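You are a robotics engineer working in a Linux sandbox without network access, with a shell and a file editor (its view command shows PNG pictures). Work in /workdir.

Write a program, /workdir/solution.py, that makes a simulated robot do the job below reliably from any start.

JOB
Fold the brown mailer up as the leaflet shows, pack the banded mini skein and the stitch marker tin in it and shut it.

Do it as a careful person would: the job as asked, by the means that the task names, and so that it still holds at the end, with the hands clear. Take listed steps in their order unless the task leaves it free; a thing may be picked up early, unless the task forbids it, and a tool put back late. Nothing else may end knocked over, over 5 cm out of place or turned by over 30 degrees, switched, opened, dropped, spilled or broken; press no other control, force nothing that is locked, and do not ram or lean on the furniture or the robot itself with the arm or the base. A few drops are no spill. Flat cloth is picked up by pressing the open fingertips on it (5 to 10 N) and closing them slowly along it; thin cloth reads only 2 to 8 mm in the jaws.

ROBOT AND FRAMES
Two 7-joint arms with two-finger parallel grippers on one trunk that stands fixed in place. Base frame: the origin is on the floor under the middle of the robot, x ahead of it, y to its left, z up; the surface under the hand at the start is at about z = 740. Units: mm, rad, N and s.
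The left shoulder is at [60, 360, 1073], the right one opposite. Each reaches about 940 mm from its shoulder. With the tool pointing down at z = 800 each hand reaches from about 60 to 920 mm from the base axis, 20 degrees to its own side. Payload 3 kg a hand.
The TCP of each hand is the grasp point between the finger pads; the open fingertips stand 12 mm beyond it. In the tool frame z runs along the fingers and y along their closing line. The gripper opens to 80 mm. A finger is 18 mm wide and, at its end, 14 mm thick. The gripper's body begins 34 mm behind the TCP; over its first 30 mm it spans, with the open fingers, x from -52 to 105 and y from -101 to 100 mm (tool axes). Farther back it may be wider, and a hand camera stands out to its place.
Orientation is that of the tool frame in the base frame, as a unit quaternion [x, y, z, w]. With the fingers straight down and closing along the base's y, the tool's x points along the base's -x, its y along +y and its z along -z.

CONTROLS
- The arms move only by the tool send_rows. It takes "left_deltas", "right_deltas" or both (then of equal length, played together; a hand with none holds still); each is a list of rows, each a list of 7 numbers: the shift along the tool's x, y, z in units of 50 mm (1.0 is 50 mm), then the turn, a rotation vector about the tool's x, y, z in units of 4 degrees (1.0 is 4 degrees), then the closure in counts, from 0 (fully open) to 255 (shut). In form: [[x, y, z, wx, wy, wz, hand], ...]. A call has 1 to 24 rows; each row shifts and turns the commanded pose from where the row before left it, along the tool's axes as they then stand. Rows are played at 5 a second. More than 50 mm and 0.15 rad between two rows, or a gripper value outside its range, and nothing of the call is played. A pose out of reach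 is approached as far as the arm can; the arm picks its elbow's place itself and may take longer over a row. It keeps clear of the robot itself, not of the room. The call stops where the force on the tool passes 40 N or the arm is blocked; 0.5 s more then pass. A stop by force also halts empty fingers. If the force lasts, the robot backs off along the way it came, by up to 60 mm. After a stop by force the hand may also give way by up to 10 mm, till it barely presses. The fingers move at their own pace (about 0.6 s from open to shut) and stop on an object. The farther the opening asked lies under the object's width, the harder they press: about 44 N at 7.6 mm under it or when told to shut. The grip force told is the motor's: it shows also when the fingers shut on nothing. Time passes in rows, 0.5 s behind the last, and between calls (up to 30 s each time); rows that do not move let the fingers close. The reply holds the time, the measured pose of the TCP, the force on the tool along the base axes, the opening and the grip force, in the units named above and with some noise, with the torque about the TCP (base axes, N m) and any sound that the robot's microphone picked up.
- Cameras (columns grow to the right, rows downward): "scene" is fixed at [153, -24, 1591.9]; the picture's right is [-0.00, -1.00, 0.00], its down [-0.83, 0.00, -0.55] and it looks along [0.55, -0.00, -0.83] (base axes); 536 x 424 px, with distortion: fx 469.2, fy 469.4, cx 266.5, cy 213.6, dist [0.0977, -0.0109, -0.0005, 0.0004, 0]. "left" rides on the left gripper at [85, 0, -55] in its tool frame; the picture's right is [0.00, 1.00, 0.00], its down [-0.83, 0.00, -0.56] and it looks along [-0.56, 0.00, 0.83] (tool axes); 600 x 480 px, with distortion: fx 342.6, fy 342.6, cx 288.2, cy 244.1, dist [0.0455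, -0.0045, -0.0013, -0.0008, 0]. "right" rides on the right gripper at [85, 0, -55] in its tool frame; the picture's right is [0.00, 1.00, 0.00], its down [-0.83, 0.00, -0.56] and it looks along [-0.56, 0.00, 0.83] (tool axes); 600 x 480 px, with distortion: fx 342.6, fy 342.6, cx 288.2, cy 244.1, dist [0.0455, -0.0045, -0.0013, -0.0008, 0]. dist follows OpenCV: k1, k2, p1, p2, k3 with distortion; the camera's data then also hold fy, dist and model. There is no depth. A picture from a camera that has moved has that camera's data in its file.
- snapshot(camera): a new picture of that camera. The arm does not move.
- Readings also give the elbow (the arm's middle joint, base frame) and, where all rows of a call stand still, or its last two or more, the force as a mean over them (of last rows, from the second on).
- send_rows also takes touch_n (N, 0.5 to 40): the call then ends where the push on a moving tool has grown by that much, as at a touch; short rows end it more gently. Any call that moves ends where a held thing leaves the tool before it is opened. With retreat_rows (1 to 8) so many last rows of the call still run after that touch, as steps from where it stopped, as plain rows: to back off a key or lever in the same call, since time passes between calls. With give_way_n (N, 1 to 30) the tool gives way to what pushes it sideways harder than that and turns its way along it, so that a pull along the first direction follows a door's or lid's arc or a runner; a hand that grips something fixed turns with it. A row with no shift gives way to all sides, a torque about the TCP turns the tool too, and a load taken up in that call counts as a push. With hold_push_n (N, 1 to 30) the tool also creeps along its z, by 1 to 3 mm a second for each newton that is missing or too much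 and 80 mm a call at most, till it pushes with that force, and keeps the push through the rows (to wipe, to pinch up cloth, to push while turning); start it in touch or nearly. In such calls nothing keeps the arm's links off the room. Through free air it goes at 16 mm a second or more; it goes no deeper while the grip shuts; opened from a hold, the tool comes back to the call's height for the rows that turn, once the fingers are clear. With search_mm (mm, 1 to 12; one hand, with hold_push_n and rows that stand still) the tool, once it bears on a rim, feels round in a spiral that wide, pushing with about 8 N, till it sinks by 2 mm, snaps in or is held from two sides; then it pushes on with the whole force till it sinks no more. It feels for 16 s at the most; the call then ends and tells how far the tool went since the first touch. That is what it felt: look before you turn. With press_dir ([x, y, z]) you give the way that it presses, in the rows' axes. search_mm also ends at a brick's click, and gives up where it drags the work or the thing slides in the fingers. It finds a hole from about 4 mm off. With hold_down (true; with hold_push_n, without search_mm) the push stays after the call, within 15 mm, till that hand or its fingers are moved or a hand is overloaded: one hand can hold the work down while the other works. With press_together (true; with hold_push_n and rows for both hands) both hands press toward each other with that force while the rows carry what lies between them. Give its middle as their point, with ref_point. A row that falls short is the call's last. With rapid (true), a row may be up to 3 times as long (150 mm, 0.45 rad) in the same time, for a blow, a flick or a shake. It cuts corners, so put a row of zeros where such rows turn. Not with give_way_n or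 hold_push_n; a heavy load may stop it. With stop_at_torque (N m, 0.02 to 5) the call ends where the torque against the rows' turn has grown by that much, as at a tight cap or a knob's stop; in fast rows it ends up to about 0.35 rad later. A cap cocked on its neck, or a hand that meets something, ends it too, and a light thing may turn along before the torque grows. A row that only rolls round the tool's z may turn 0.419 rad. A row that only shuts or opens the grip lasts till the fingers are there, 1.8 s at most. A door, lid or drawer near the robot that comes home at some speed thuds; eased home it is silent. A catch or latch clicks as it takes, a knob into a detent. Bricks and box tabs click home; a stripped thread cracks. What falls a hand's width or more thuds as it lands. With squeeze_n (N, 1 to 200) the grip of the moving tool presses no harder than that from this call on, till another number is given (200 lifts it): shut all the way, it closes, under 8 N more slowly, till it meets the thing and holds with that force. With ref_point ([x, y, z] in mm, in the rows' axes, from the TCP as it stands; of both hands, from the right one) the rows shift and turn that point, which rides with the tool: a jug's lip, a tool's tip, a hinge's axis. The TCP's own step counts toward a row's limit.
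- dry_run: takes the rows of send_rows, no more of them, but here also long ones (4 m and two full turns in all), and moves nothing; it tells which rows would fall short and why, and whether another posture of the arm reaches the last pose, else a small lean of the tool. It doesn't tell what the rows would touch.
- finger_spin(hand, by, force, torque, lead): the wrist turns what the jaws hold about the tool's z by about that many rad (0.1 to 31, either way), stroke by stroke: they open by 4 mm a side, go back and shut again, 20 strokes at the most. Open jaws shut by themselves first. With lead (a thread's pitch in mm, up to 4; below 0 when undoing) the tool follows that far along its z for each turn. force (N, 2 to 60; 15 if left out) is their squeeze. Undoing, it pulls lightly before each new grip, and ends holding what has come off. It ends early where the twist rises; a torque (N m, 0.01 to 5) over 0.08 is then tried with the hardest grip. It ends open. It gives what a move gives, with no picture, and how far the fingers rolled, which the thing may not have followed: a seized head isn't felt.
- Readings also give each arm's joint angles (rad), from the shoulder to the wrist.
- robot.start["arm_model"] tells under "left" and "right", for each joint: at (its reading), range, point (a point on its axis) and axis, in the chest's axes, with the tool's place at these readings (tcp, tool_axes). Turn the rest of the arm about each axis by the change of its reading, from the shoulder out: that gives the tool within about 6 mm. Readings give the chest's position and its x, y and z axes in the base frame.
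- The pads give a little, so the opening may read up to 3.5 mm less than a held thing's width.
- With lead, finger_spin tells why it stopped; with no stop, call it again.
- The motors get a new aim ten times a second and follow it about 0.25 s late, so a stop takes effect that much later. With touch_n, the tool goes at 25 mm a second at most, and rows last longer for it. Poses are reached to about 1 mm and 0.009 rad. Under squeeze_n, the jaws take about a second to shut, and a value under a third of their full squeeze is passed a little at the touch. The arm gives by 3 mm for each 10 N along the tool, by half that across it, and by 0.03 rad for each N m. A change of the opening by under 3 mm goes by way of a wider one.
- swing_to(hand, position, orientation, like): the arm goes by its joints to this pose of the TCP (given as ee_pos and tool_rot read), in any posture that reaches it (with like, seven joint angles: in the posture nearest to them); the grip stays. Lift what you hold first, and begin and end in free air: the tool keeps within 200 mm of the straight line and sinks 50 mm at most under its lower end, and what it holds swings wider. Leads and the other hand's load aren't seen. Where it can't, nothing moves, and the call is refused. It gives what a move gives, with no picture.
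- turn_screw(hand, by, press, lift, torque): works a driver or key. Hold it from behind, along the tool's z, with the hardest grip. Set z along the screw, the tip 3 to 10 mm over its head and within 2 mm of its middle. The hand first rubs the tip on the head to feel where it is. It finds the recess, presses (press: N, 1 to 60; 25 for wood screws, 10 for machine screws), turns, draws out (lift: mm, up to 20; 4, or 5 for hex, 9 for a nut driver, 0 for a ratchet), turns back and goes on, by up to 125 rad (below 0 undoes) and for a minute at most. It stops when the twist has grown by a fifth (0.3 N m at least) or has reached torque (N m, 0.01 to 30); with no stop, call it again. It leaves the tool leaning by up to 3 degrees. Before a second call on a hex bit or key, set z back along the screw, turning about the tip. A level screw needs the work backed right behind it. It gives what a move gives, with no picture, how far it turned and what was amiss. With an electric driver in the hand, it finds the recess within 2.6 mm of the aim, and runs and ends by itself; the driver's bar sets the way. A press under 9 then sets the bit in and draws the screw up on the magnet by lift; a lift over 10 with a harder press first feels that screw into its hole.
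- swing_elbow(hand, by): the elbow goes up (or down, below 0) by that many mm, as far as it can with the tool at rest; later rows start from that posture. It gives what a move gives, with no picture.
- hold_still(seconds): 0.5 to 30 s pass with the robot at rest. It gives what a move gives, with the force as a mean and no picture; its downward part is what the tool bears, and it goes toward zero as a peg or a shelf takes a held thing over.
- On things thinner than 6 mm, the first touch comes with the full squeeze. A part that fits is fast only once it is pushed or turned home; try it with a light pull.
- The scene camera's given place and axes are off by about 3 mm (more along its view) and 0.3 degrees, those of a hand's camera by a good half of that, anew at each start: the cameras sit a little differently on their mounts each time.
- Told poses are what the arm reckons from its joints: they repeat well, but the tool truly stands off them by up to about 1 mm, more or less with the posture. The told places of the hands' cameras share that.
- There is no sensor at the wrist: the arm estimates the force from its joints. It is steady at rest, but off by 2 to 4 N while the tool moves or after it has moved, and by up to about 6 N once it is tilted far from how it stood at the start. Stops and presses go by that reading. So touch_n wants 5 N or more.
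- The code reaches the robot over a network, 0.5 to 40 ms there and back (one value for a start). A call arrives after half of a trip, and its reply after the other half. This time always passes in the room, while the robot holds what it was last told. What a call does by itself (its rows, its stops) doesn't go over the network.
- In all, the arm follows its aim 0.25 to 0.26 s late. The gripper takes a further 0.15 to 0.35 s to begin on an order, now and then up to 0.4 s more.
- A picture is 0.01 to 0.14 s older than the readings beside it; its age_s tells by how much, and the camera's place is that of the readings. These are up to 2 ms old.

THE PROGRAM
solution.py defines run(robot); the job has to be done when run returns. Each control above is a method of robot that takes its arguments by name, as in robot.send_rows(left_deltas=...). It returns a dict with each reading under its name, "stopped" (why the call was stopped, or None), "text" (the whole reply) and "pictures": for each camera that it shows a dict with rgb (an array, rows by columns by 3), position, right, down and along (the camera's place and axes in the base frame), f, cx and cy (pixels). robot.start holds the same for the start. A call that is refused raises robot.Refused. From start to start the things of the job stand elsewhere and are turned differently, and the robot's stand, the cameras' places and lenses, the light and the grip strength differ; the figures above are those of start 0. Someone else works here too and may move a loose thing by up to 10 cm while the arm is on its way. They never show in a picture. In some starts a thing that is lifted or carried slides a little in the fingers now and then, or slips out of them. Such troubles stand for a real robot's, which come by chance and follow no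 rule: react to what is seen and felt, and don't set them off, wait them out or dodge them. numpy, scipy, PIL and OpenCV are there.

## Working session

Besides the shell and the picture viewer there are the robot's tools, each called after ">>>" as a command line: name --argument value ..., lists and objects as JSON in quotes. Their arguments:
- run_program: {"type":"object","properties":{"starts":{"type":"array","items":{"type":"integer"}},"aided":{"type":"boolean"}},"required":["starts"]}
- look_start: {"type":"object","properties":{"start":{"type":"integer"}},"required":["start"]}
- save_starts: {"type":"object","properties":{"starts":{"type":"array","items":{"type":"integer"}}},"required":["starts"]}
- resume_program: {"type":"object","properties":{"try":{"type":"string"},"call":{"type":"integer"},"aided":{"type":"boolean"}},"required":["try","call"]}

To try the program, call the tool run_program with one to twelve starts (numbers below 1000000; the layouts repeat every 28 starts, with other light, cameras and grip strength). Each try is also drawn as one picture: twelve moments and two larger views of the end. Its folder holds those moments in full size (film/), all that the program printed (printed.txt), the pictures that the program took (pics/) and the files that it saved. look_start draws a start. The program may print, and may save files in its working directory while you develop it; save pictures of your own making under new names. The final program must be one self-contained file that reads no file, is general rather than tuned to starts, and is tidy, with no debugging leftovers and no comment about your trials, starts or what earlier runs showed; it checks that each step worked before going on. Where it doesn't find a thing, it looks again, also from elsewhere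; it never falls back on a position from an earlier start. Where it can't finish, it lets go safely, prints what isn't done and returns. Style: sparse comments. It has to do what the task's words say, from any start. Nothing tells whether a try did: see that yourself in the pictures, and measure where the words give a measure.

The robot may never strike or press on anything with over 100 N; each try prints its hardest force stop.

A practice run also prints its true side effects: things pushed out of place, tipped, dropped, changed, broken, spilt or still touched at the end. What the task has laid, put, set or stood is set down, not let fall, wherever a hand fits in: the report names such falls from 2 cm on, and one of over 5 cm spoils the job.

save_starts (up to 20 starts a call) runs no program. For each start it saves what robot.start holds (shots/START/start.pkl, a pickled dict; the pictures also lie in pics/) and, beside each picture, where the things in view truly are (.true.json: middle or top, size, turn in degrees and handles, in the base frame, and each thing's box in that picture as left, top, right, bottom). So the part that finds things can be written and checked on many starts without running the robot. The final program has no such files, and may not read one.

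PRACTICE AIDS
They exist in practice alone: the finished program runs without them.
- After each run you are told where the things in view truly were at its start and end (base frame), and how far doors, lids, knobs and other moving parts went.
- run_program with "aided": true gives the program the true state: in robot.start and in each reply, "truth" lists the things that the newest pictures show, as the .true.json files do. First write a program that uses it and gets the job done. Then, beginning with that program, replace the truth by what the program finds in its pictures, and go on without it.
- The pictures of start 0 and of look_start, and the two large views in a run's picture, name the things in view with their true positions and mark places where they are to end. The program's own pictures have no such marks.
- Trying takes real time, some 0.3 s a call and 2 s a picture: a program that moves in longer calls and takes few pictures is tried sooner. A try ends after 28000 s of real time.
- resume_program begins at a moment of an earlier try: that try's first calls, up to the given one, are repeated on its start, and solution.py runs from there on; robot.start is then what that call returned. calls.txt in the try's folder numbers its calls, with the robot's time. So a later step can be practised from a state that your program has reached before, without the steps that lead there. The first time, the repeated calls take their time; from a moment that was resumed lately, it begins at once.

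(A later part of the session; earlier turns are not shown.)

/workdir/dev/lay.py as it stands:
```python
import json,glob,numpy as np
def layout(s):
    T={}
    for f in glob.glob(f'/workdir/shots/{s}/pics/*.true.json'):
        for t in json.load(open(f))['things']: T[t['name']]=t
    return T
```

```bash
cd /workdir && ls dev && cat dev/base.py && cat dev/mk.sh && cat dev/dbg.py
```

```text
base.py
dbg.py
e1.py
e2.py
e3.py
e_side.py
env.py
fold.py
geo.py
joints.py
k1.py
kin.py
lay.py
lid.py
lidlog.sh
log.sh
logs.sh
maps.py
mk.sh
model.py
mont.py
tab.py
view.py
vis0.py
import itertools
import re
import numpy as np
import cv2
from scipy.spatial.transform import Rotation as Rot

A = np.array
UP = A([0., 0., 1.])
HANDS = ('left', 'right')
SIDE = {'left': -1, 'right': 1}
OTHER = {'left': 'right', 'right': 'left'}
TIP = 12.0
EASY = [.12, .3, .09, 2., 0., .9, -.8]


class Trouble(Exception):
    pass


def unit(v):
    v = A(v, float)
    return v / np.linalg.norm(v)


def rot(axis, deg):
    return Rot.from_euler(axis, deg, degrees=True).as_matrix()


def sin(deg):
    return np.sin(np.radians(deg))


def cos(deg):
    return np.cos(np.radians(deg))


def wrap(deg):
    return (deg + 180) % 360 - 180


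def down(heading, lean=0):
    """Fingers down, camera toward the heading; the wrist leans toward the camera's side."""
    return rot('z', heading) @ rot('y', lean) @ np.diag([1., -1., -1.])


class Place:
    """A frame on the table; with side = -1 its x axis is mirrored."""

    def __init__(self, origin, yaw, side=1):
        self.o, self.yaw, self.side = A(origin, float), yaw, side
        self.R = rot('z', yaw) @ np.diag([side, 1., 1.])

    def of(self, hand):
        return Place(self.o, self.yaw, SIDE[hand])

    def at(self, p, R, gap=None, ref=(0, 0, TIP)):
        """The hand pose that puts the tool point ref at p."""
        tcp = self.o + self.R @ (A(p, float) - R @ A(ref, float))
        return tcp, self.R @ R @ np.diag([1., self.side, 1.]), gap

    def world(self, p):
        return self.o + A(p, float) @ self.R.T

    def local(self, P):
        return (A(P, float) - self.o) @ self.R


class Arms:
    def __init__(self, robot):
        self.robot = robot
        self.last = robot.start
        self.gap = {h: float(robot.start[h + '_width']) for h in HANDS}
        self.aim = {h: self.pose(h) for h in HANDS}
        self.clicks = 0

    def pose(self, h):
        return A(self.last[h + '_ee_pos'], float), Rot.from_quat(self.last[h + '_tool_rot']).as_matrix()

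    def point(self, h, ref=(0, 0, TIP)):
        p, R = self.pose(h)
        return p + R @ A(ref, float)

    def force(self, h):
        return A(self.last.get(h + '_mean force', self.last[h + '_wrist_force']), float)

    def width(self, h):
        return self.last[h + '_width']

    def note(self, reply):
        self.last = reply
        self.clicks += str(reply.get('heard')).count('click')

    def wait(self, seconds):
        self.note(self.robot.hold_still(seconds=seconds))

    def move(self, h, *poses, **opts):
        return self.play({h: poses}, **opts)

    def shift(self, h, by, gap=None, **opts):
        p, R = self.aim[h]
        return self.move(h, (p + by, R, gap), **opts)

    def sync(self, h):
        self.aim[h] = (self.pose(h)[0], self.aim[h][1])

    def leave(self, h, *poses, **opts):
        """Moves out into free air, where the measured pose tells the commanded one."""
        self.move(h, *poses, **opts)
        if np.linalg.norm(self.pose(h)[0] - self.aim[h][0]) > 1.5:
            self.wait(.5)
            self.sync(h)

    def settle(self, h):
        """Brings the arm into its easy posture, with the hand where it is."""
        p, R = self.aim[h]
        self.note(self.robot.swing_to(hand=h, position=list(map(float, p)), orientation=list(map(float, Rot.from_matrix(R).as_quat())), like=EASY))

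    def jaws(self, h, gap, **opts):
        self.move(h, *[(*self.aim[h], gap)] * 2, **opts)
        return self.width(h)

    def play(self, paths, step=40., turn=8.4, carry=False, **opts):
        """Moves the hands through their lists of (position, rotation, gap); tells whether a touch ended it."""
        rows = self.subdivide(paths, step, turn)
        while rows:
            part, rows, before = rows[:24], rows[24:], dict(self.aim)
            deltas = {h + '_deltas': [self.row(h, *r[h]) for r in part] for h in paths}
            self.note(self.robot.send_rows(**deltas, **opts))
            why = self.last['stopped'] or ''
            short = [v for k, v in self.last.items() if 'out of reach' in k]
            if 'as much as was asked' in why and not short:
                for h in paths:
                    self.aim[h] = self.nearest(h, [before[h]] + [r[h][:2] for r in part])
                return True
            if not (why or short):
                continue
            for h in HANDS if why else paths:
                self.aim[h] = self.pose(h)
            if 'touch_n' in opts and 'force on the tool' in why:
                return True
            if short or carry or 'left the tool' not in why:
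                raise Trouble(why or 'out of reach: %s' % short[0])
            done = re.search(r'row (\d+)', why)
            rest = (part[int(done[1]):] if done else []) + rows or part[-1:]
            rows = self.subdivide({h: [r[h] for r in rest] for h in paths}, step, turn)
        return False

    def subdivide(self, paths, step, turn):
        now = {h: (*self.aim[h], self.gap[h]) for h in paths}
        rows = []
        for goals in zip(*paths.values()):
            legs = {h: (p - now[h][0], Rot.from_matrix(now[h][1].T @ R).as_rotvec(), now[h][2] if g is None else g)
                    for h, (p, R, g) in zip(paths, goals)}
            size = max(max(np.linalg.norm(d) / step, np.degrees(np.linalg.norm(w)) / turn) for d, w, _ in legs.values())
            n = max(1, int(np.ceil(size - 1e-6)))
            rows += [{h: (now[h][0] + d * k / n, now[h][1] @ Rot.from_rotvec(w * k / n).as_matrix(), g)
                      for h, (d, w, g) in legs.items()} for k in range(1, n + 1)]
            now = rows[-1]
        return rows

    def row(self, h, p, R, gap):
        p0, R0 = self.aim[h]
        self.aim[h], self.gap[h] = (p, R), gap
        turn = np.degrees(Rot.from_matrix(R0.T @ R).as_rotvec())
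        return [*map(float, R0.T @ (p - p0) / 50), *map(float, turn / 4), int(np.clip(round(255 - gap * 255 / 80), 0, 255))]

    def nearest(self, h, line):
        here, spots = self.pose(h)[0], []
        for (a, _), (b, R) in zip(line, line[1:]):
            t = np.clip((here - a) @ (b - a) / max((b - a) @ (b - a), 1e-9), 0, 1)
            spots.append((a + t * (b - a), R))
        return min(spots, key=lambda s: np.linalg.norm(s[0] - here))
cd /workdir; cat dev/base.py dev/dbg.py "$@" > solution.py; python3 -m py_compile solution.py

import builtins, traceback, pickle
np.set_printoptions(precision=1, suppress=True, linewidth=200)
SHORT = {'front wall': 'F', 'back wall': 'B', 'lid': 'lid', 'tuck flap': 'tuck', 'left front ear': 'lfe', 'left back ear': 'lbe', 'right front ear': 'rfe', 'right back ear': 'rbe', 'left outer wall': 'lo', 'left wall top': 'lt', 'left inner wall': 'li', 'right outer wall': 'ro', 'right wall top': 'rt', 'right inner wall': 'ri', 'left lid wing': 'lw', 'right lid wing': 'rw'}

def print(*a, f='log.txt', **k):
    with open(f, 'a') as fh:
        builtins.print(*a, file=fh, **k)

def truth(r):
    return {t['name']: t for t in r.get('truth', [])}

def angles(r):
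    T = truth(r)
    s = ' '.join('%s=%.0f' % (v, T['brown mailer ' + k]['now']) for k, v in SHORT.items() if 'brown mailer ' + k in T and abs(T['brown mailer ' + k]['now']) > 1)
    m = T.get('brown mailer')
    return s + (' | %d %d %d y%d t%d' % (*m['centre'], m['yaw'], m['tilt']) if m else '')

def true_place(r):
    m = truth(r)['brown mailer']
    return Place([*m['centre'][:2], 740], m['yaw'])

class Spy:
    def __init__(self, robot):
        self._r = robot; self.start = robot.start; self.Refused = robot.Refused; self.n = 0; self.M = None
    def __getattr__(self, name):
        def call(**k):
            r = getattr(self._r, name)(**k)
            if name == 'dry_run': return r
            self.n += 1
            st = [f for f in traceback.extract_stack()[:-1] if f.name not in ('play', 'move', 'shift', 'jaws', 'wait')][-1]
            M = self.M() if self.M else true_place(r) if 'brown mailer' in truth(r) else Place([0, 0, 740], 0)
            s = ''
            for h in HANDS:
                if h + '_deltas' in k:
                    p = A(r[h + '_ee_pos']) + Rot.from_quat(r[h + '_tool_rot']).as_matrix()[:, 2] * TIP
                    s += ' %s(%.0f %.0f %.1f)F(%.0f %.0f %.0f)w%.1f' % (h[0], *M.local(p), *(A(r[h + '_wrist_force']) @ M.R), r[h + '_width'])
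            odd = [l[:130] for l in r['text'].split('\n') if not l.startswith(('left_', 'right_', 'chest', 'time', 'left joints', 'right joints', 'stops so')) and name != 'snapshot']
            odd = ['touch' if 'as much as' in l else l for l in odd]
            print('%d %.0fs %s%s %s %s' % (self.n, r.get('time', 0), st.name if name != 'snapshot' else 'pic', s, angles(r), ' '.join(odd)))
            with open('trace.pkl', 'ab') as fh:
                pickle.dump((self.n, name, {a: b for a, b in r.items() if a != 'pictures'}), fh)
            return r
        return call
```

```bash
cd /workdir && cat dev/fold.py
```

```text
FRONT, BACK, LID, TUCK = -54., 54., 121., 225.5
PIVOT = A([0, 41, 0.])
FRONT_NOTCH, BACK_NOTCH = [(1, 0, 139), (0, -1, 56)], [(1, 0, 139), (0, 1, 56)]
TUCK_NOTCH = [(1, 0, 77), (.336, .942, 233.2)]
BLOCK_SIDE, CAMERA_SIDE = (-9, 0, TIP), (9, 0, TIP)


def tilted(deg):
    return rot('y', deg) @ down(270)


class Folder:
    def __init__(self, arms):
        self.a = arms
        self.x = -20

    def press(self, h, M, xy, R, force=18):
        a = self.a
        z = 3 + 9 * abs(R[2, 0])
        a.move(h, M.at([*xy, z + 12], R, 80), M.at([*xy, z + 4], R))
        if not a.move(h, M.at([*xy, z - 5], R), step=.8, touch_n=6):
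            raise Trouble('no touch')
        p, R = a.aim[h]
        a.move(h, *[(p, R, None)] * 4, hold_push_n=force, hold_down=True, press_dir=list(map(float, -R[2])))
        a.sync(h)

    def let_go(self, h, by=(0, 0, 25)):
        self.a.shift(h, A(by, float))
        self.a.sync(h)

    def notch(self, h, M, which, clear, z):
        side, edges = which
        R = down(-90 * SIDE[h] - M.yaw)
        normals = A([[side * nx, ny] for nx, ny, _ in edges])
        reach = A([d for *_, d in edges]) + np.abs(normals @ R[:2, :2]) @ [9, 14] + clear
        return M.at([*np.linalg.solve(normals, reach), z], R, 0)

    def slide(self, M, goal):
        """Cages the flat blank between both hands at two opposite notches and takes it toward the goal."""
        a, turn = self.a, wrap(goal.yaw - M.yaw)
        way = [M] + [Place(goal.world(PIVOT) - rot('z', yaw) @ PIVOT, yaw)
                     for yaw in M.yaw + np.linspace(0, turn, int(abs(turn) / 6) + 2)]
        choices = []
        for side in (-1, 1):
            for far in (BACK_NOTCH, TUCK_NOTCH):
                for pair in ([(side, FRONT_NOTCH), (-side, far)], [(-side, far), (side, FRONT_NOTCH)]):
                    spare = []
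                    for W in way:
                        l, r = (self.notch(h, W, n, 8, 0)[0][:2] for h, n in zip(HANDS, pair))
                        spare.append(min(765 - np.hypot(*(l - [60, 360])), 765 - np.hypot(*(r - [60, -360])), l[1] - r[1] - 170, l[0] - 230, r[0] - 230))
                    n = next((i for i, v in enumerate(spare) if v < 0), len(way))
                    choices.append((n, min(spare[:n + 1]), pair))
        n, _, pair = max(choices, key=lambda c: c[:2])
        if n < 2:
            raise Trouble('the blank is out of reach')

        def both(*stops, **opts):
            a.play({h: [self.notch(h, W, which, clear, z) for W, clear, z in stops] for h, which in zip(HANDS, pair)}, **opts)
        both((M, 8, 120), (M, 8, 8))
        both((M, 8, 1), step=2)
        both((M, .5, 1), step=3)
        both(*[(W, .5, 1) for W in way[1:n]], step=18)
        both((way[n - 1], 8, 3), (way[n - 1], 8, 120))
        return way[n - 1]

    def buckle(self, M, ends, top=50, bite=2.2):
        """Squeezes the blank between two opposite edges and raises both; ends maps a hand to (hinge, outward, length, R, face)."""
        a, floor = self.a, {}

        def at(h, dr, angle=0, z=None):
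            hinge, out, length, R, face = ends[h]
            r = length + dr
            return M.at([*(A(hinge) + A(out) * r * cos(angle)), r * sin(angle) + (floor[h] if z is None else z)], R, 0, face)
        a.play({h: [at(h, 7, 0, 60), at(h, 7, 0, 12), at(h, 7, 0, 4)] for h in HANDS})
        for h in HANDS:
            a.move(h, at(h, 7, 0, -4), step=.6, touch_n=6)
            floor[h] = M.local(a.point(h, ends[h][4]))[2] + .2
        a.play({h: [at(h, d) for d in (5, 3, 2)] for h in HANDS})
        a.play({h: [at(h, d) for d in np.linspace(1.3, -bite, 6)] for h in HANDS})
        arc = top * A([.03, .08, .15, .23, .31, .4, .5, .6, .7, .8, .9, 1, 1, 1])
        a.move('left', *[at('left', -bite, t) for t in arc], at('left', 6, top), at('left', 10, 25), at('left', 6, 0, 6))
        stop = -ends['left'][2] * (1 - cos(23)) - bite
        a.move('left', *[at('left', d, 0, 6) for d in np.linspace(2, stop, 9)])
        a.move('right', *[at('right', -bite, t) for t in arc])
        a.play({'left': [at('left', 0, 0, 6), at('left', 8, 0, 6)], 'right': [at('right', 6, top), at('right', 14, 30)]})

    def start_walls(self, M):
        a = self.a
        ends = {'left': ((-26, FRONT), (0, -1), 67.5, down(270), BLOCK_SIDE),
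                'right': ((-26, TUCK), (0, 1), 58.5, down(270), CAMERA_SIDE)}
        a.play({'left': [M.at([-150, -140, 120], down(230), 0)], 'right': [M.at([80, 250, 120], down(300), 0)]})
        self.buckle(M, ends)

    def on_wall(self, h, M, angle, r=None):
        """The pose in which the left hand bears on the front wall, or the right on the back wall, at that angle."""
        out, r = SIDE[h], r or np.interp(angle, [60, 160], [61, 50])
        R = down(90 * out, np.interp(angle, [12, 45, 140, 160], [27, 42, 42, 23]))
        return M.at([-26, out * (54 + r * cos(angle) + 1.5 * sin(angle)), r * sin(angle) + 1.5 - 1.5 * cos(angle)], R, 0, BLOCK_SIDE)

    def fold_front(self, M):
        a = self.a
        R = down(90, 28)
        a.play({'right': [M.at([0, 200, 110], down(0), 80), M.at([22, 16, 60], R)],
                'left': [M.at([-26, -145, 40], down(270, 20)), self.on_wall('left', M, 7, 76)]})
        self.press('right', M, (22, 16), R, 14)
        a.move('left', self.on_wall('left', M, 9, 64), self.on_wall('left', M, 15, 60), step=4)
        a.move('left', *[self.on_wall('left', M, t) for t in range(25, 136, 10)])
        a.move('left', *[self.on_wall('left', M, t) for t in range(138, 157, 2)])
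        self.let_go('right')

    def pull_back(self, M):
        a, x = self.a, -10
        G = down(0)
        a.move('right', M.at([x, 150, 60], down(90, 10), 70), M.at([x, 255, 70], G), M.at([x, 255, 6], G))
        a.move('right', *[M.at([x, TUCK + 60 * cos(t) - 35, 60 * sin(t) - 15], G) for t in (21, 27, 33, 40, 50, 60)], step=8)
        a.move('right', M.at([x, TUCK, 44], G))
        a.jaws('right', 0, squeeze_n=15)
        path = []
        for back in range(0, 91, 5):
            lid = back + min(15, 8 + back)
            path.append(M.at([x, BACK + 67 * cos(back) + 104.5 * cos(lid), 45 + 67 * sin(back) + 104.5 * sin(lid)], G))
        a.move('right', *path[:8])
        a.move('right', *path[8:])
        a.wait(2)
        a.move('right', *path[:10:-1])
        a.jaws('right', 50)
        a.shift('right', UP * 40)

    def fold_back(self, M):
        a, x = self.a, -26

        def both(*pairs, **opts):
            a.play({h: [self.on_wall(h, M, t[i]) for t in pairs] for i, h in enumerate(HANDS)}, **opts)
        a.move('right', M.at([x, 230, 250], down(45), 0), M.at([x, 285, 190], down(90)), M.at([x, 285, 30], down(90)), M.at([x, 195, 25], down(90, 15)), M.at([x, 150, 25], down(90, 30)))
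        a.move('right', *[self.on_wall('right', M, t) for t in (40, 50, 60, 70, 80, 90)], step=15)
        both((156, 95), (145, 105), (135, 115), (125, 125), *[(118, t) for t in range(134, 161, 2)])
        a.wait(6)
        both((115, 145), (112, 125), (105, 110), (95, 95), (80, 80), (65, 60), (55, 45))

    def start_sides(self, M):
        a = self.a
        a.play({h: [M.of(h).at([250, -20, 100], down(0), 0)] for h in HANDS})
        self.buckle(M, {h: ((SIDE[h] * 167.1, 0), (SIDE[h], 0), 64.5, down(90 - 90 * SIDE[h]), BLOCK_SIDE) for h in HANDS})

    def hold_front(self, h, M, x=30):
        a, M = self.a, M.of(h)
        R = down(0, 22)
        a.move(h, M.at([x + 30, -110, 110], R, 36), M.at([x + 20, -62, 90], R), M.at([x, -60, 44], R), M.at([x, -54, 38], R))
        a.jaws(h, 0, squeeze_n=200)

    def drop_front(self, h, M):
        a, M = self.a, M.of(h)
        a.jaws(h, 30)
        a.move(h, M.at([50, -58, 100], down(0, 22)), M.at([200, -90, 120], down(0)))

    def fold_ears(self, h, M):
        a, M = self.a, M.of(h)
        R = down(180, -55)
        way = [M.at([240, -80, 130], down(0), 56), M.at([240, -80, 130], down(270)), M.at([220, -20, 100], down(180, -20)), M.at([160, 20, 45], R)]
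        a.move(h, *way, M.at([155, 46, 22], R))
        a.move(h, *[M.at([x, y, 18], R) for x, y in ((124, 46), (124, 14), (120, -6), (114, -20))], step=12)
        a.move(h, M.at([124, 0, 18], R), M.at([155, 0, 22], R), M.at([158, -100, 22], R, 0))
        a.move(h, *[M.at([x, -y, 18], R) for x, y in ((124, 100), (124, 55), (120, 35), (114, 22))], step=12)
        a.move(h, M.at([150, -20, 22], R))
        a.move(h, M.at([150, 0, 22], R, 80))
        a.move(h, M.at([118, 0, 18], R), step=12)
        a.jaws(h, 30)
        a.move(h, M.at([72, 0, 18], R), step=8)
        a.jaws(h, 58)
        a.wait(5)
        a.jaws(h, 30)
        a.move(h, M.at([140, 0, 22], R), step=20)
        a.move(h, *way[::-1])

    def raise_side(self, h, M):
        a, M = self.a, M.of(h)
        G, outer = tilted(15), (0, -25, TIP)
        a.move(h, M.at([250, -20, 90], down(0), 50), M.at([245, -6, 70], G, 50, outer), M.at([245, -6, 5], G, 50, outer))
        a.move(h, *[M.at([167 + 63 * cos(t), -6, 63 * sin(t) - 13], G, 50, outer) for t in (17, 24, 32, 40, 50, 60)], step=8)
        a.move(h, M.at([167 + 46 * cos(75), -6, 2 + 46 * sin(75)], G))
        a.jaws(h, 0, squeeze_n=15)
        path = []
        for wall in range(0, 91, 6):
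            flap = np.interp(wall, [0, 90], [75, 88])
            top = (wall + flap) / 2
            path.append(M.at([93.3 + 67 * cos(wall) + 6.8 * cos(top) + 46 * cos(flap), -6,
                              2 + 67 * sin(wall) + 6.8 * sin(top) + 46 * sin(flap)], tilted(90 - flap)))
        a.move(h, *path[:8])
        a.move(h, *path[8:])
        a.wait(2)
        a.move(h, *path[:9:-1])
        a.jaws(h, 50, squeeze_n=200)
        a.shift(h, UP * 35)

    def roll_side(self, h, M, prop):
        a, M = self.a, M.of(h)

        def inner(x, z, tilt, gap):
            return M.at([x, -6, z], tilted(tilt), gap, (0, gap / 2, TIP))

        def outer(x, z, tilt, gap):
            return M.at([x, -6, z], tilted(tilt), gap, (0, -gap / 2, TIP))
        a.move(h, inner(185, 145, 20, 50), inner(185, 95, 20, 50))
        a.move(h, inner(140, 100, 20, 50), inner(108, 91, 20, 50), step=12)
        a.move(h, inner(92, 86, 20, 50), step=6)
        a.move(h, inner(76, 78, 20, 50), step=6)
        a.move(h, outer(96, 56, 20, 50), step=8)
        o, N, R = OTHER[h], M.of(OTHER[h]), down(0, 55)
        a.jaws(o, 30)
        a.leave(o, N.at([70, -58, 100], down(0, 22)), N.at([175, -30, 125], R, 80))
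        if prop:
            a.move(o, N.at([175, 110, 125], R), N.at([120, 110, 118], R))
            a.move(o, N.at([120, 23, 118], R), step=4)
        a.move(h, outer(96, 45, 10, 46), outer(96, 32, 0, 42), step=8)
        a.move(h, outer(96, 30, 0, 28), step=3)
        a.clicks = 0
        a.move(h, M.at([90, -6, 29], tilted(0), 0), step=3, squeeze_n=200)
        for squeeze in (3, 2, 4, 1, 3):
            a.jaws(h, 0, squeeze_n=200)
            a.jaws(h, 0, squeeze_n=squeeze)
            a.move(h, *[(*a.aim[h], None)] * 22, hold_push_n=30)
            a.shift(h, UP * 10, step=3)
            a.sync(h)
            if a.clicks:
                break
        else:
            raise Trouble('the tabs did not click')
        a.jaws(h, 30, squeeze_n=200)
        a.leave(h, M.at([90, -6, 110], tilted(0)))
        a.move(h, M.at([200, -60, 120], down(315)))
        if prop:
            a.move(o, N.at([125, 50, 120], R), N.at([190, 50, 125], R), N.at([250, -20, 100], down(0)))
```

```bash
cd /workdir && cat dev/lid.py dev/e2.py && cat dev/view.py dev/model.py dev/env.py
```

```text
HINGE = A([0, 54, 68.5])


class Closer:
    def __init__(self, arms):
        self.a = arms

    def on_lid(self, h, M, lid, p, R, gap=None, ref=(0, 0, TIP)):
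        """p and R are given as if the lid stood upright on its hinge."""
        return M.of(h).at(HINGE + rot('x', lid) @ A(p, float), rot('x', lid) @ R, gap, ref)

    def on_tuck(self, h, M, lid, tuck, off=0, gap=None):
        p = A([56 + off, 0, 104.5]) + rot('x', tuck) @ [0, 0, 30]
        return self.on_lid(h, M, lid, p, rot('x', tuck) @ down(180, -65), gap)

    def way_to_tuck(self, h, M):
        M = M.of(h)
        return [M.at([240, 0, 170], down(0), 44), M.at([230, 0, 200], down(270)), M.at([210, 50, 200], down(180, -20))]

    def take_tuck(self, h, M, lid, tuck):
        self.a.move(h, *self.way_to_tuck(h, M), *[self.on_tuck(h, M, lid, tuck, d) for d in (110, 0)])
        self.a.jaws(h, 0, squeeze_n=200)

    def drop_tuck(self, h, M, lid, tuck):
        self.a.jaws(h, 30)
        self.a.leave(h, self.on_tuck(h, M, lid, tuck, 110))
        self.a.move(h, *self.way_to_tuck(h, M)[::-1])

    def fold_wing(self, h, M, lid):
        a, R = self.a, down(0, 75)

        def push(wing, r=50):
            p = A([82.2, 0, 66]) + rot('z', -wing) @ [r - 14 * (wing > 90), 1.5, 0]
            return self.on_lid(h, M, lid, p, R, 40, (-9, 20 + 14 * (wing <= 90), TIP))

        def pinch(x, gap):
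            return self.on_lid(h, M, lid, [x, 1.5, 66], R, gap, (-9, -gap / 2, TIP))
        a.move(h, push(-10, 100), push(-20))
        a.move(h, *[push(w) for w in range(-10, 111, 6)])
        a.move(h, pinch(56, 40), step=4)
        a.move(h, *[pinch(x, g) for x, g in zip(np.linspace(54, 48, 7), np.linspace(36.6, 16.5, 7)) for _ in 'ab'])
        a.wait(5)
        a.move(h, *[pinch(x, g) for x, g in zip(np.linspace(48, 54, 5), np.linspace(20, 40, 5)) for _ in 'ab'])
        a.move(h, pinch(95, 40), step=8)
        a.leave(h, pinch(190, 40))

    def crease(self, P, lid, tuck):
        a, M = self.a, P()

        def wing(off, gap):
            return self.on_lid('right', M, lid, [117 + off, 0, 58], down(0, 75), gap)
        a.move('right', wing(80, 60), wing(0, 60))
        a.jaws('right', 0, squeeze_n=200)
        self.take_tuck('left', M, lid, tuck)
        a.move('left', *[self.on_tuck('left', M, lid, t) for t in np.linspace(tuck, 102, 16)])
        a.wait(5)
        a.move('left', *[self.on_tuck('left', M, lid, t) for t in np.linspace(96, 56, 6)])
        a.jaws('right', 40)
        a.leave('right', wing(60, 40))
        self.fold_wing('right', M, lid)
        self.drop_tuck('left', M, lid, 56)
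        M = P()
        self.take_tuck('right', M, lid, 56)
        self.fold_wing('left', M, lid)
        a.move('right', *[self.on_tuck('right', M, t, 56) for t in np.linspace(lid, 55, 20)])
        a.wait(5)
        a.move('right', *[self.on_tuck('right', M, t, 56) for t in np.linspace(50, 34, 5)])
        self.drop_tuck('right', M, 34, 56)

    def tuck_in(self, M):
        a = self.a

        def push(lid, tuck, off=0):
            return M.at(HINGE + rot('x', lid) @ ([-15, 0, 104.5] + rot('x', tuck) @ [0, 1.5 + off, 34]), down(270, 25), 0, BLOCK_SIDE)

        def cap(lid, off=0):
            rear, along = A([25, 56.5 + off, 58 + off]), rot('x', lid) @ UP
            d = HINGE + rot('x', lid) @ [25, 1.5, 0] - [25, 56.5, 58]
            d += along * (np.sqrt(76 ** 2 - d @ d + (d @ along) ** 2) - d @ along)
            return M.at(rear, rot('x', -np.degrees(np.arctan2(d[2], -d[1]))) @ down(0), 76, (0, -38, TIP))

        def both(*stops):
            a.play({'left': [push(*s) for s in stops], 'right': [cap(s[0] - max(0, 100 - s[1]) / 6) for s in stops]})
        a.play({'right': [M.at([170, 130, 150], down(0), 76), cap(28, 40), cap(28)],
                'left': [M.at([-170, -50, 190], down(225, 15), 0), M.at([-70, -55, 200], down(270, 25)), push(31, 55, 20)]})
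        both((31, 55, 8), (32, 55), (36, 57), (40, 60), (44, 64), *[(48, t) for t in range(70, 115, 4)])
        both(*[(t, 114) for t in range(50, 62, 2)], (63, 112), (65, 110), (67, 108))
        a.move('left', push(67, 100, 6), push(60, 90, 30), M.at([-150, -100, 150], down(240, 10)))
        a.move('right', *[cap(t) for t in np.arange(68, 93.1, 1.25)])
        a.wait(10)
        a.move('right', cap(85), cap(70, 10), cap(70, 60))
        for i in range(3):
            a.wait(15)

def run(robot):
    robot = Spy(robot)
    a = Arms(robot); c = Closer(a)
    P = lambda: true_place(a.last)
    try:
        a.play({h: [P().of(h).at([250, -20, 150], down(0), 0)] for h in HANDS})
        for h in HANDS: a.settle(h)
        c.crease(P, -14, 15)
        c.tuck_in(P())
    except Trouble as e:
        print('TROUBLE', e)

class View:
    """One picture, freed of lens distortion and colour cast."""

    def __init__(self, shot, white, readings):
        self.eye = A(shot['position'], float)
        self.K = A([[shot['f'], 0, shot['cx']], [0, shot.get('fy', shot['f']), shot['cy']], [0, 0, 1]])
        self.P = self.K @ A([shot['right'], shot['down'], shot['along']], float)
        rgb = np.asarray(shot['rgb']).astype(np.float32)
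        maps = cv2.initUndistortRectifyMap(self.K, A(shot.get('dist', [0.] * 5), float), None, self.K, rgb.shape[1::-1], cv2.CV_32FC1)
        self.rgb = cv2.GaussianBlur(cv2.remap(rgb, *maps, cv2.INTER_LINEAR, borderMode=cv2.BORDER_REPLICATE), (0, 0), .7) / np.float32(white)
        clear = cv2.remap(np.ones(rgb.shape[:2], np.uint8), *maps, cv2.INTER_NEAREST)
        for part in robot_parts(readings):
            part = part[(part - self.eye) @ self.P[2] > 8]
            if len(part) > 2:
                cv2.fillConvexPoly(clear, cv2.convexHull(self.pixel(part).astype(np.int32)), 0)
        self.clear = cv2.erode(clear, np.ones((5, 5), np.uint8), borderValue=0).astype(np.float32)
        self.tan = tan(self.rgb)
        self.card = (np.clip((self.tan - .095) / .03, -1, 1) * self.clear)[::2, ::2]

    def pixel(self, points):
        q = (points - self.eye) @ self.P.T
        return q[..., :2] / np.maximum(q[..., 2:], 5)

    def sample(self, image, points):
        return sample(image, self.pixel(points))


def sample(image, uv):
    uv = np.clip(uv, -9, 9999).astype(np.float32)
    return cv2.remap(image, uv[..., 0], uv[..., 1], cv2.INTER_LINEAR)


def corners(*spans):
    return A(list(itertools.product(*spans)), float)


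def robot_parts(readings):
    """Corner points of convex lumps that cover the fingers, hands and forearms."""
    for h in HANDS:
        p, R = A(readings[h + '_ee_pos']), Rot.from_quat(readings[h + '_tool_rot']).as_matrix()
        w = readings[h + '_width'] / 2
        finger = np.vstack([corners((-10, 10), (w - 1, w + 16), (14,)), corners((-12, 12), (w - 1, w + 28), (-36,))])
        for part in (finger, finger * [1, -1, 1], corners((-22, 22), (-104, 104), (-33, -120)), corners((-54, 0), (-18, 18), (-42, -85)),
                     corners((-50, 50), (-50, 50), (-110, -270))):
            yield p + part @ R.T
        yield np.vstack([end + corners(*[(-55, 55)] * 3) for end in (A(readings[h + '_elbow']), p - 210 * R[:, 2])])


def tan(rgb):
    """Near 0.2 on the card, near 0 on the table."""
    r, g, b = np.moveaxis(rgb, -1, 0)
    return np.minimum(g - b, 2.5 * (r - g)) / (g + b + 8)


def purple(rgb):
    r, g, b = np.moveaxis(rgb, -1, 0)
    return (np.minimum(r, b) - g) / (np.minimum(r, b) + g + 8)


def teal(rgb):
    r, g, b = np.moveaxis(rgb, -1, 0)
    return (np.minimum(g, b) - r) / (np.minimum(g, b) + r + 8)


def colour_cast(pictures):
    """The commonest tint of the bright, nearly grey pixels."""
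    rgb = np.concatenate([cv2.blur(np.asarray(p, np.float32), (5, 5))[::4, ::4].reshape(-1, 3) for p in pictures]) + 1
    rgb = rgb[(rgb.min(1) > .7 * rgb.max(1)) & (rgb.min(1) > 60)]
    rgb = rgb[rgb.max(1) <= max(250, np.percentile(rgb.max(1), 30))]
    tint = rgb[rgb.min(1) >= np.median(rgb.min(1))]
    return np.median(tint / tint[:, 1:2], 0)


def grid(centre, half, step, z):
    """Points of a level square; rows run along x and columns along y."""
    d = np.arange(-half, half + step / 2, step)
    return np.stack(np.broadcast_arrays(centre[0] + d[:, None], centre[1] + d, float(z)), -1)


def mosaic(views, points):
    """The colour at each point, from the nearest camera that sees it, and whether any does."""
    near = A([(v.sample(v.clear, points) > .99) / np.linalg.norm(points - v.eye, axis=-1) for v in views])
    rgb = A([v.sample(v.rgb, points) for v in views])
    return np.take_along_axis(rgb, near.argmax(0)[None, ..., None], 0)[0], near.max(0) > 0

def blank_panels():
    """name: (parent, a point of the crease, outward direction, outline), all on the flat blank."""
    def whole(half):
        return half + [(-x, y) for x, y in half[::-1]]
    panels = {
        'base': (None, (0, 0), (0, 1), whole([(93.3, -54), (93.3, 54)])),
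        'front': ('base', (0, -54), (0, -1), whole([(90, -54), (90, -121.5), (11, -121.5), (7, -114)])),
        'back': ('base', (0, 54), (0, 1), whole([(90, 54), (90, 121)])),
        'lid': ('back', (0, 121), (0, 1), whole([(82.2, 121), (82.2, 225.5)])),
        'tuck': ('lid', (0, 225.5), (0, 1), whole([(77, 225.5), (77, 265), (71, 278), (58, 284)]))}
    ear = [(90, 57), (139, 57), (139, 103.5), (114, 118), (90, 119.5)]
    for h, s in SIDE.items():
        for name, parent, x, outline in (
                ('front ear', 'front', 90, [(x, -y) for x, y in ear]), ('back ear', 'back', 90, ear),
                ('outer', 'base', 93.3, [(93.3, -56), (160.3, -56), (160.3, 56), (93.3, 56)]),
                ('top', h + ' outer', 160.3, [(160.3, -56), (167.1, -56), (167.1, 56), (160.3, 56)]),
                ('inner', h + ' top', 167.1, [(167.1, -51.5), (232.5, -48.6), (232.5, 48.6), (167.1, 51.5)]),
                ('wing', 'lid', 82.2, [(82.2, 125), (100, 131), (120, 146), (139, 169), (139, 198), (82.2, 218)])):
            panels[h + ' ' + name] = (parent, (s * x, 0), (s, 0), [(s * x, y) for x, y in outline])
    return panels


def rim_points(outline):
    """Points along a panel's outline, each with a second one a millimetre further along."""
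    outline = np.c_[outline, np.full(len(outline), 1.5)]
    pairs = []
    for a, b in zip(outline, np.roll(outline, -1, 0)):
        n = int(np.linalg.norm(b - a) / 5) + 1
        pairs += [(p, p + unit(b - a), p + 1.5 * UP) for p in a + np.outer((np.arange(n) + .5) / n, b - a)]
    return outline, A(pairs)


PANELS = blank_panels()
RIMS = {name: rim_points(panel[3]) for name, panel in PANELS.items()}


class Mailer:
    """Where the mailer lies and how far each crease is folded, fitted to its outline in pictures."""

    def __init__(self, **state):
        self.state = {**dict.fromkeys(PANELS, 0.), **state}

    def __getitem__(self, key):
        return self.state[key]

    def but(self, changes):
        return Mailer(**{**self.state, **changes})

    def place(self):
        return Place([self['x'], self['y'], self['z']], self['yaw'])

    def frames(self):
        out = {None: (rot('z', self['yaw']), self.place().o)}
        for name, (parent, crease, (ox, oy), _) in PANELS.items():
            (R, t), crease = out[parent], A([*crease, 1.5])
            turn = cv2.Rodrigues(np.radians(self[name]) * A([oy, -ox, 0.]))[0]
            out[name] = R @ turn, t + R @ (crease - turn @ crease)
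        return [out[name] for name in PANELS]

    def rims(self):
        return np.concatenate([pairs @ R.T + t for (R, t), (_, pairs) in zip(self.frames(), RIMS.values())])

    def mask(self, pixel, shape):
        image = np.zeros(shape[:2], np.uint8)
        for (R, t), (outline, _) in zip(self.frames(), RIMS.values()):
            for face in (-1.5, 0, 1.5):
                cv2.fillPoly(image, [np.round(16 * pixel((outline + face * UP) @ R.T + t)).astype(np.int32)], 1, shift=4)
        return image

    def overlap(self, views):
        """Grows with the card that the model covers in the pictures, and falls with all else that it covers."""
        return sum(float((self.mask(lambda p: v.pixel(p) / 2, v.card.shape) * v.card).sum()) for v in views)

    def edges(self, view, reach):
        """The model's outline points in a view, their normals, and where along these the card ends."""
        uv, ahead, face = np.moveaxis(view.pixel(self.rims()), 1, 0)
        normal = (ahead - uv)[:, ::-1] * [1, -1]
        normal /= np.linalg.norm(normal, axis=1, keepdims=True) + 1e-9
        index, normal = np.tile(np.arange(len(uv)), 2), np.vstack([normal, -normal])
        edge = uv[index] + normal * np.abs(((face - uv)[index] * normal).sum(1, keepdims=True))

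        def profile(image, steps):
            return sample(image, edge[:, None] + normal[:, None] * A(steps)[:, None])
        inside = profile(self.mask(view.pixel, view.clear.shape).astype(np.float32), [-2, 2, 4, 7])
        keep = (inside[:, 0] > .5) & (inside[:, 1:].max(1) < .3) & (profile(view.clear, [-4, 0, 4]).min(1) > .99)
        index, normal, edge = index[keep], normal[keep], edge[keep]
        if not len(index):
            return index, normal, np.zeros(0)
        steps = np.arange(-reach - 3, reach + 3.1, .5)
        level = np.minimum(profile(view.tan, steps), .17)
        drop = (level[:, :-12] + level[:, 2:-10] - level[:, 10:-2] - level[:, 12:]) / 2
        drop *= (profile(view.clear, steps[6:-6]) > .99) * (level[:, :-12] > .09)
        best = (np.minimum(drop, .09) + .3 * drop - .04 * np.abs(steps[6:-6]) / reach).argmax(1)
        rows = np.arange(len(best))[:, None]
        rgb = profile(view.rgb, steps)[rows, best[:, None] + np.arange(13)]
        chroma = rgb[..., 0] - rgb[..., 2]
        level = level[rows, best[:, None] + np.arange(13)]
        share = np.clip((level - level[:, -1:]) / np.maximum(level[:, :1] - level[:, -1:], 1e-3), 0, 1)
        offset = steps[best] + (share.sum(1) - .5) / 2
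        return index, normal, np.where(drop[rows[:, 0], best] > .045, offset, np.nan)

    def fit(self, views, doubt, reaches=(16, 10, 6, 4, 3)):
        """doubt tells for each free quantity how far off it may be; the result has the share of its outline that was found."""
        names, spread = list(doubt), A(list(doubt.values()), float)
        guess = value = A([self[k] for k in names], float)
        for reach in reaches:
            now = self.but(dict(zip(names, value)))
            rims = A([m.rims()[:, 0] for m in [now] + [now.but({k: now[k] + .2}) for k in names]])
            slopes, misses = [], []
            for v in views:
                index, normal, offset = now.edges(v, reach)
                uv = v.pixel(rims[:, index])
                slopes.append(((uv[1:] - uv[0]) * normal).sum(2).T / .2)
                misses.append(offset)
            J, miss = np.vstack(slopes), np.nan_to_num(np.concatenate(misses), nan=1e3)
            weight = .1 / (1 + (2 * miss / reach) ** 2) ** 2
            value = value + np.linalg.solve(J.T * weight @ J + np.diag(spread ** -2), J.T * weight @ miss + (guess - value) / spread ** 2)
        found = self.but(dict(zip(names, value)))
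        found.share = np.sum(np.abs(miss) < 3) / max(len(miss), 60)
        found.rms = np.sqrt(np.mean(miss[np.abs(miss) < 3] ** 2))
        return found
import sys,pickle,glob,time; sys.path.insert(0,'/workdir/dev')
import os
for f in ('base','view','model','scene'):
    if os.path.exists('/workdir/dev/%s.py'%f): exec(open('/workdir/dev/%s.py'%f).read())
np.set_printoptions(precision=1,suppress=True,linewidth=200)
from lay import layout
def survey(d):
    pics=pickle.load(open(d+'/survey.pkl','rb'))
    for i,(h,r) in enumerate(pics):
        if 'left_ee_pos' in r: continue
        for k,y in zip(HANDS,(380,-130)):
            p,R,_=Place([0,0,740],0).at([640 if i<2 else 400,y,380],down(180,-18))
            r.update({k+'_ee_pos':p,k+'_tool_rot':Rot.from_matrix(R).as_quat(),k+'_width':80,k+'_elbow':[150,-360*SIDE[k],1390]})
    white={h:colour_cast([r['pictures'][h]['rgb'] for k,r in pics if k==h]) for h in HANDS}
    return [View(r['pictures'][h],white[h],r) for h,r in pics]
def sheet(ims,n,path='/tmp/m.png'):
    ims=[np.clip(i,0,255).astype(np.uint8) for i in ims]; ims=[i if i.ndim==3 else np.dstack([i]*3) for i in ims]
    while len(ims)%n: ims.append(ims[0]*0)
    cv2.imwrite(path,np.vstack([np.hstack(ims[i:i+n]) for i in range(0,len(ims),n)])[:,:,::-1])
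```

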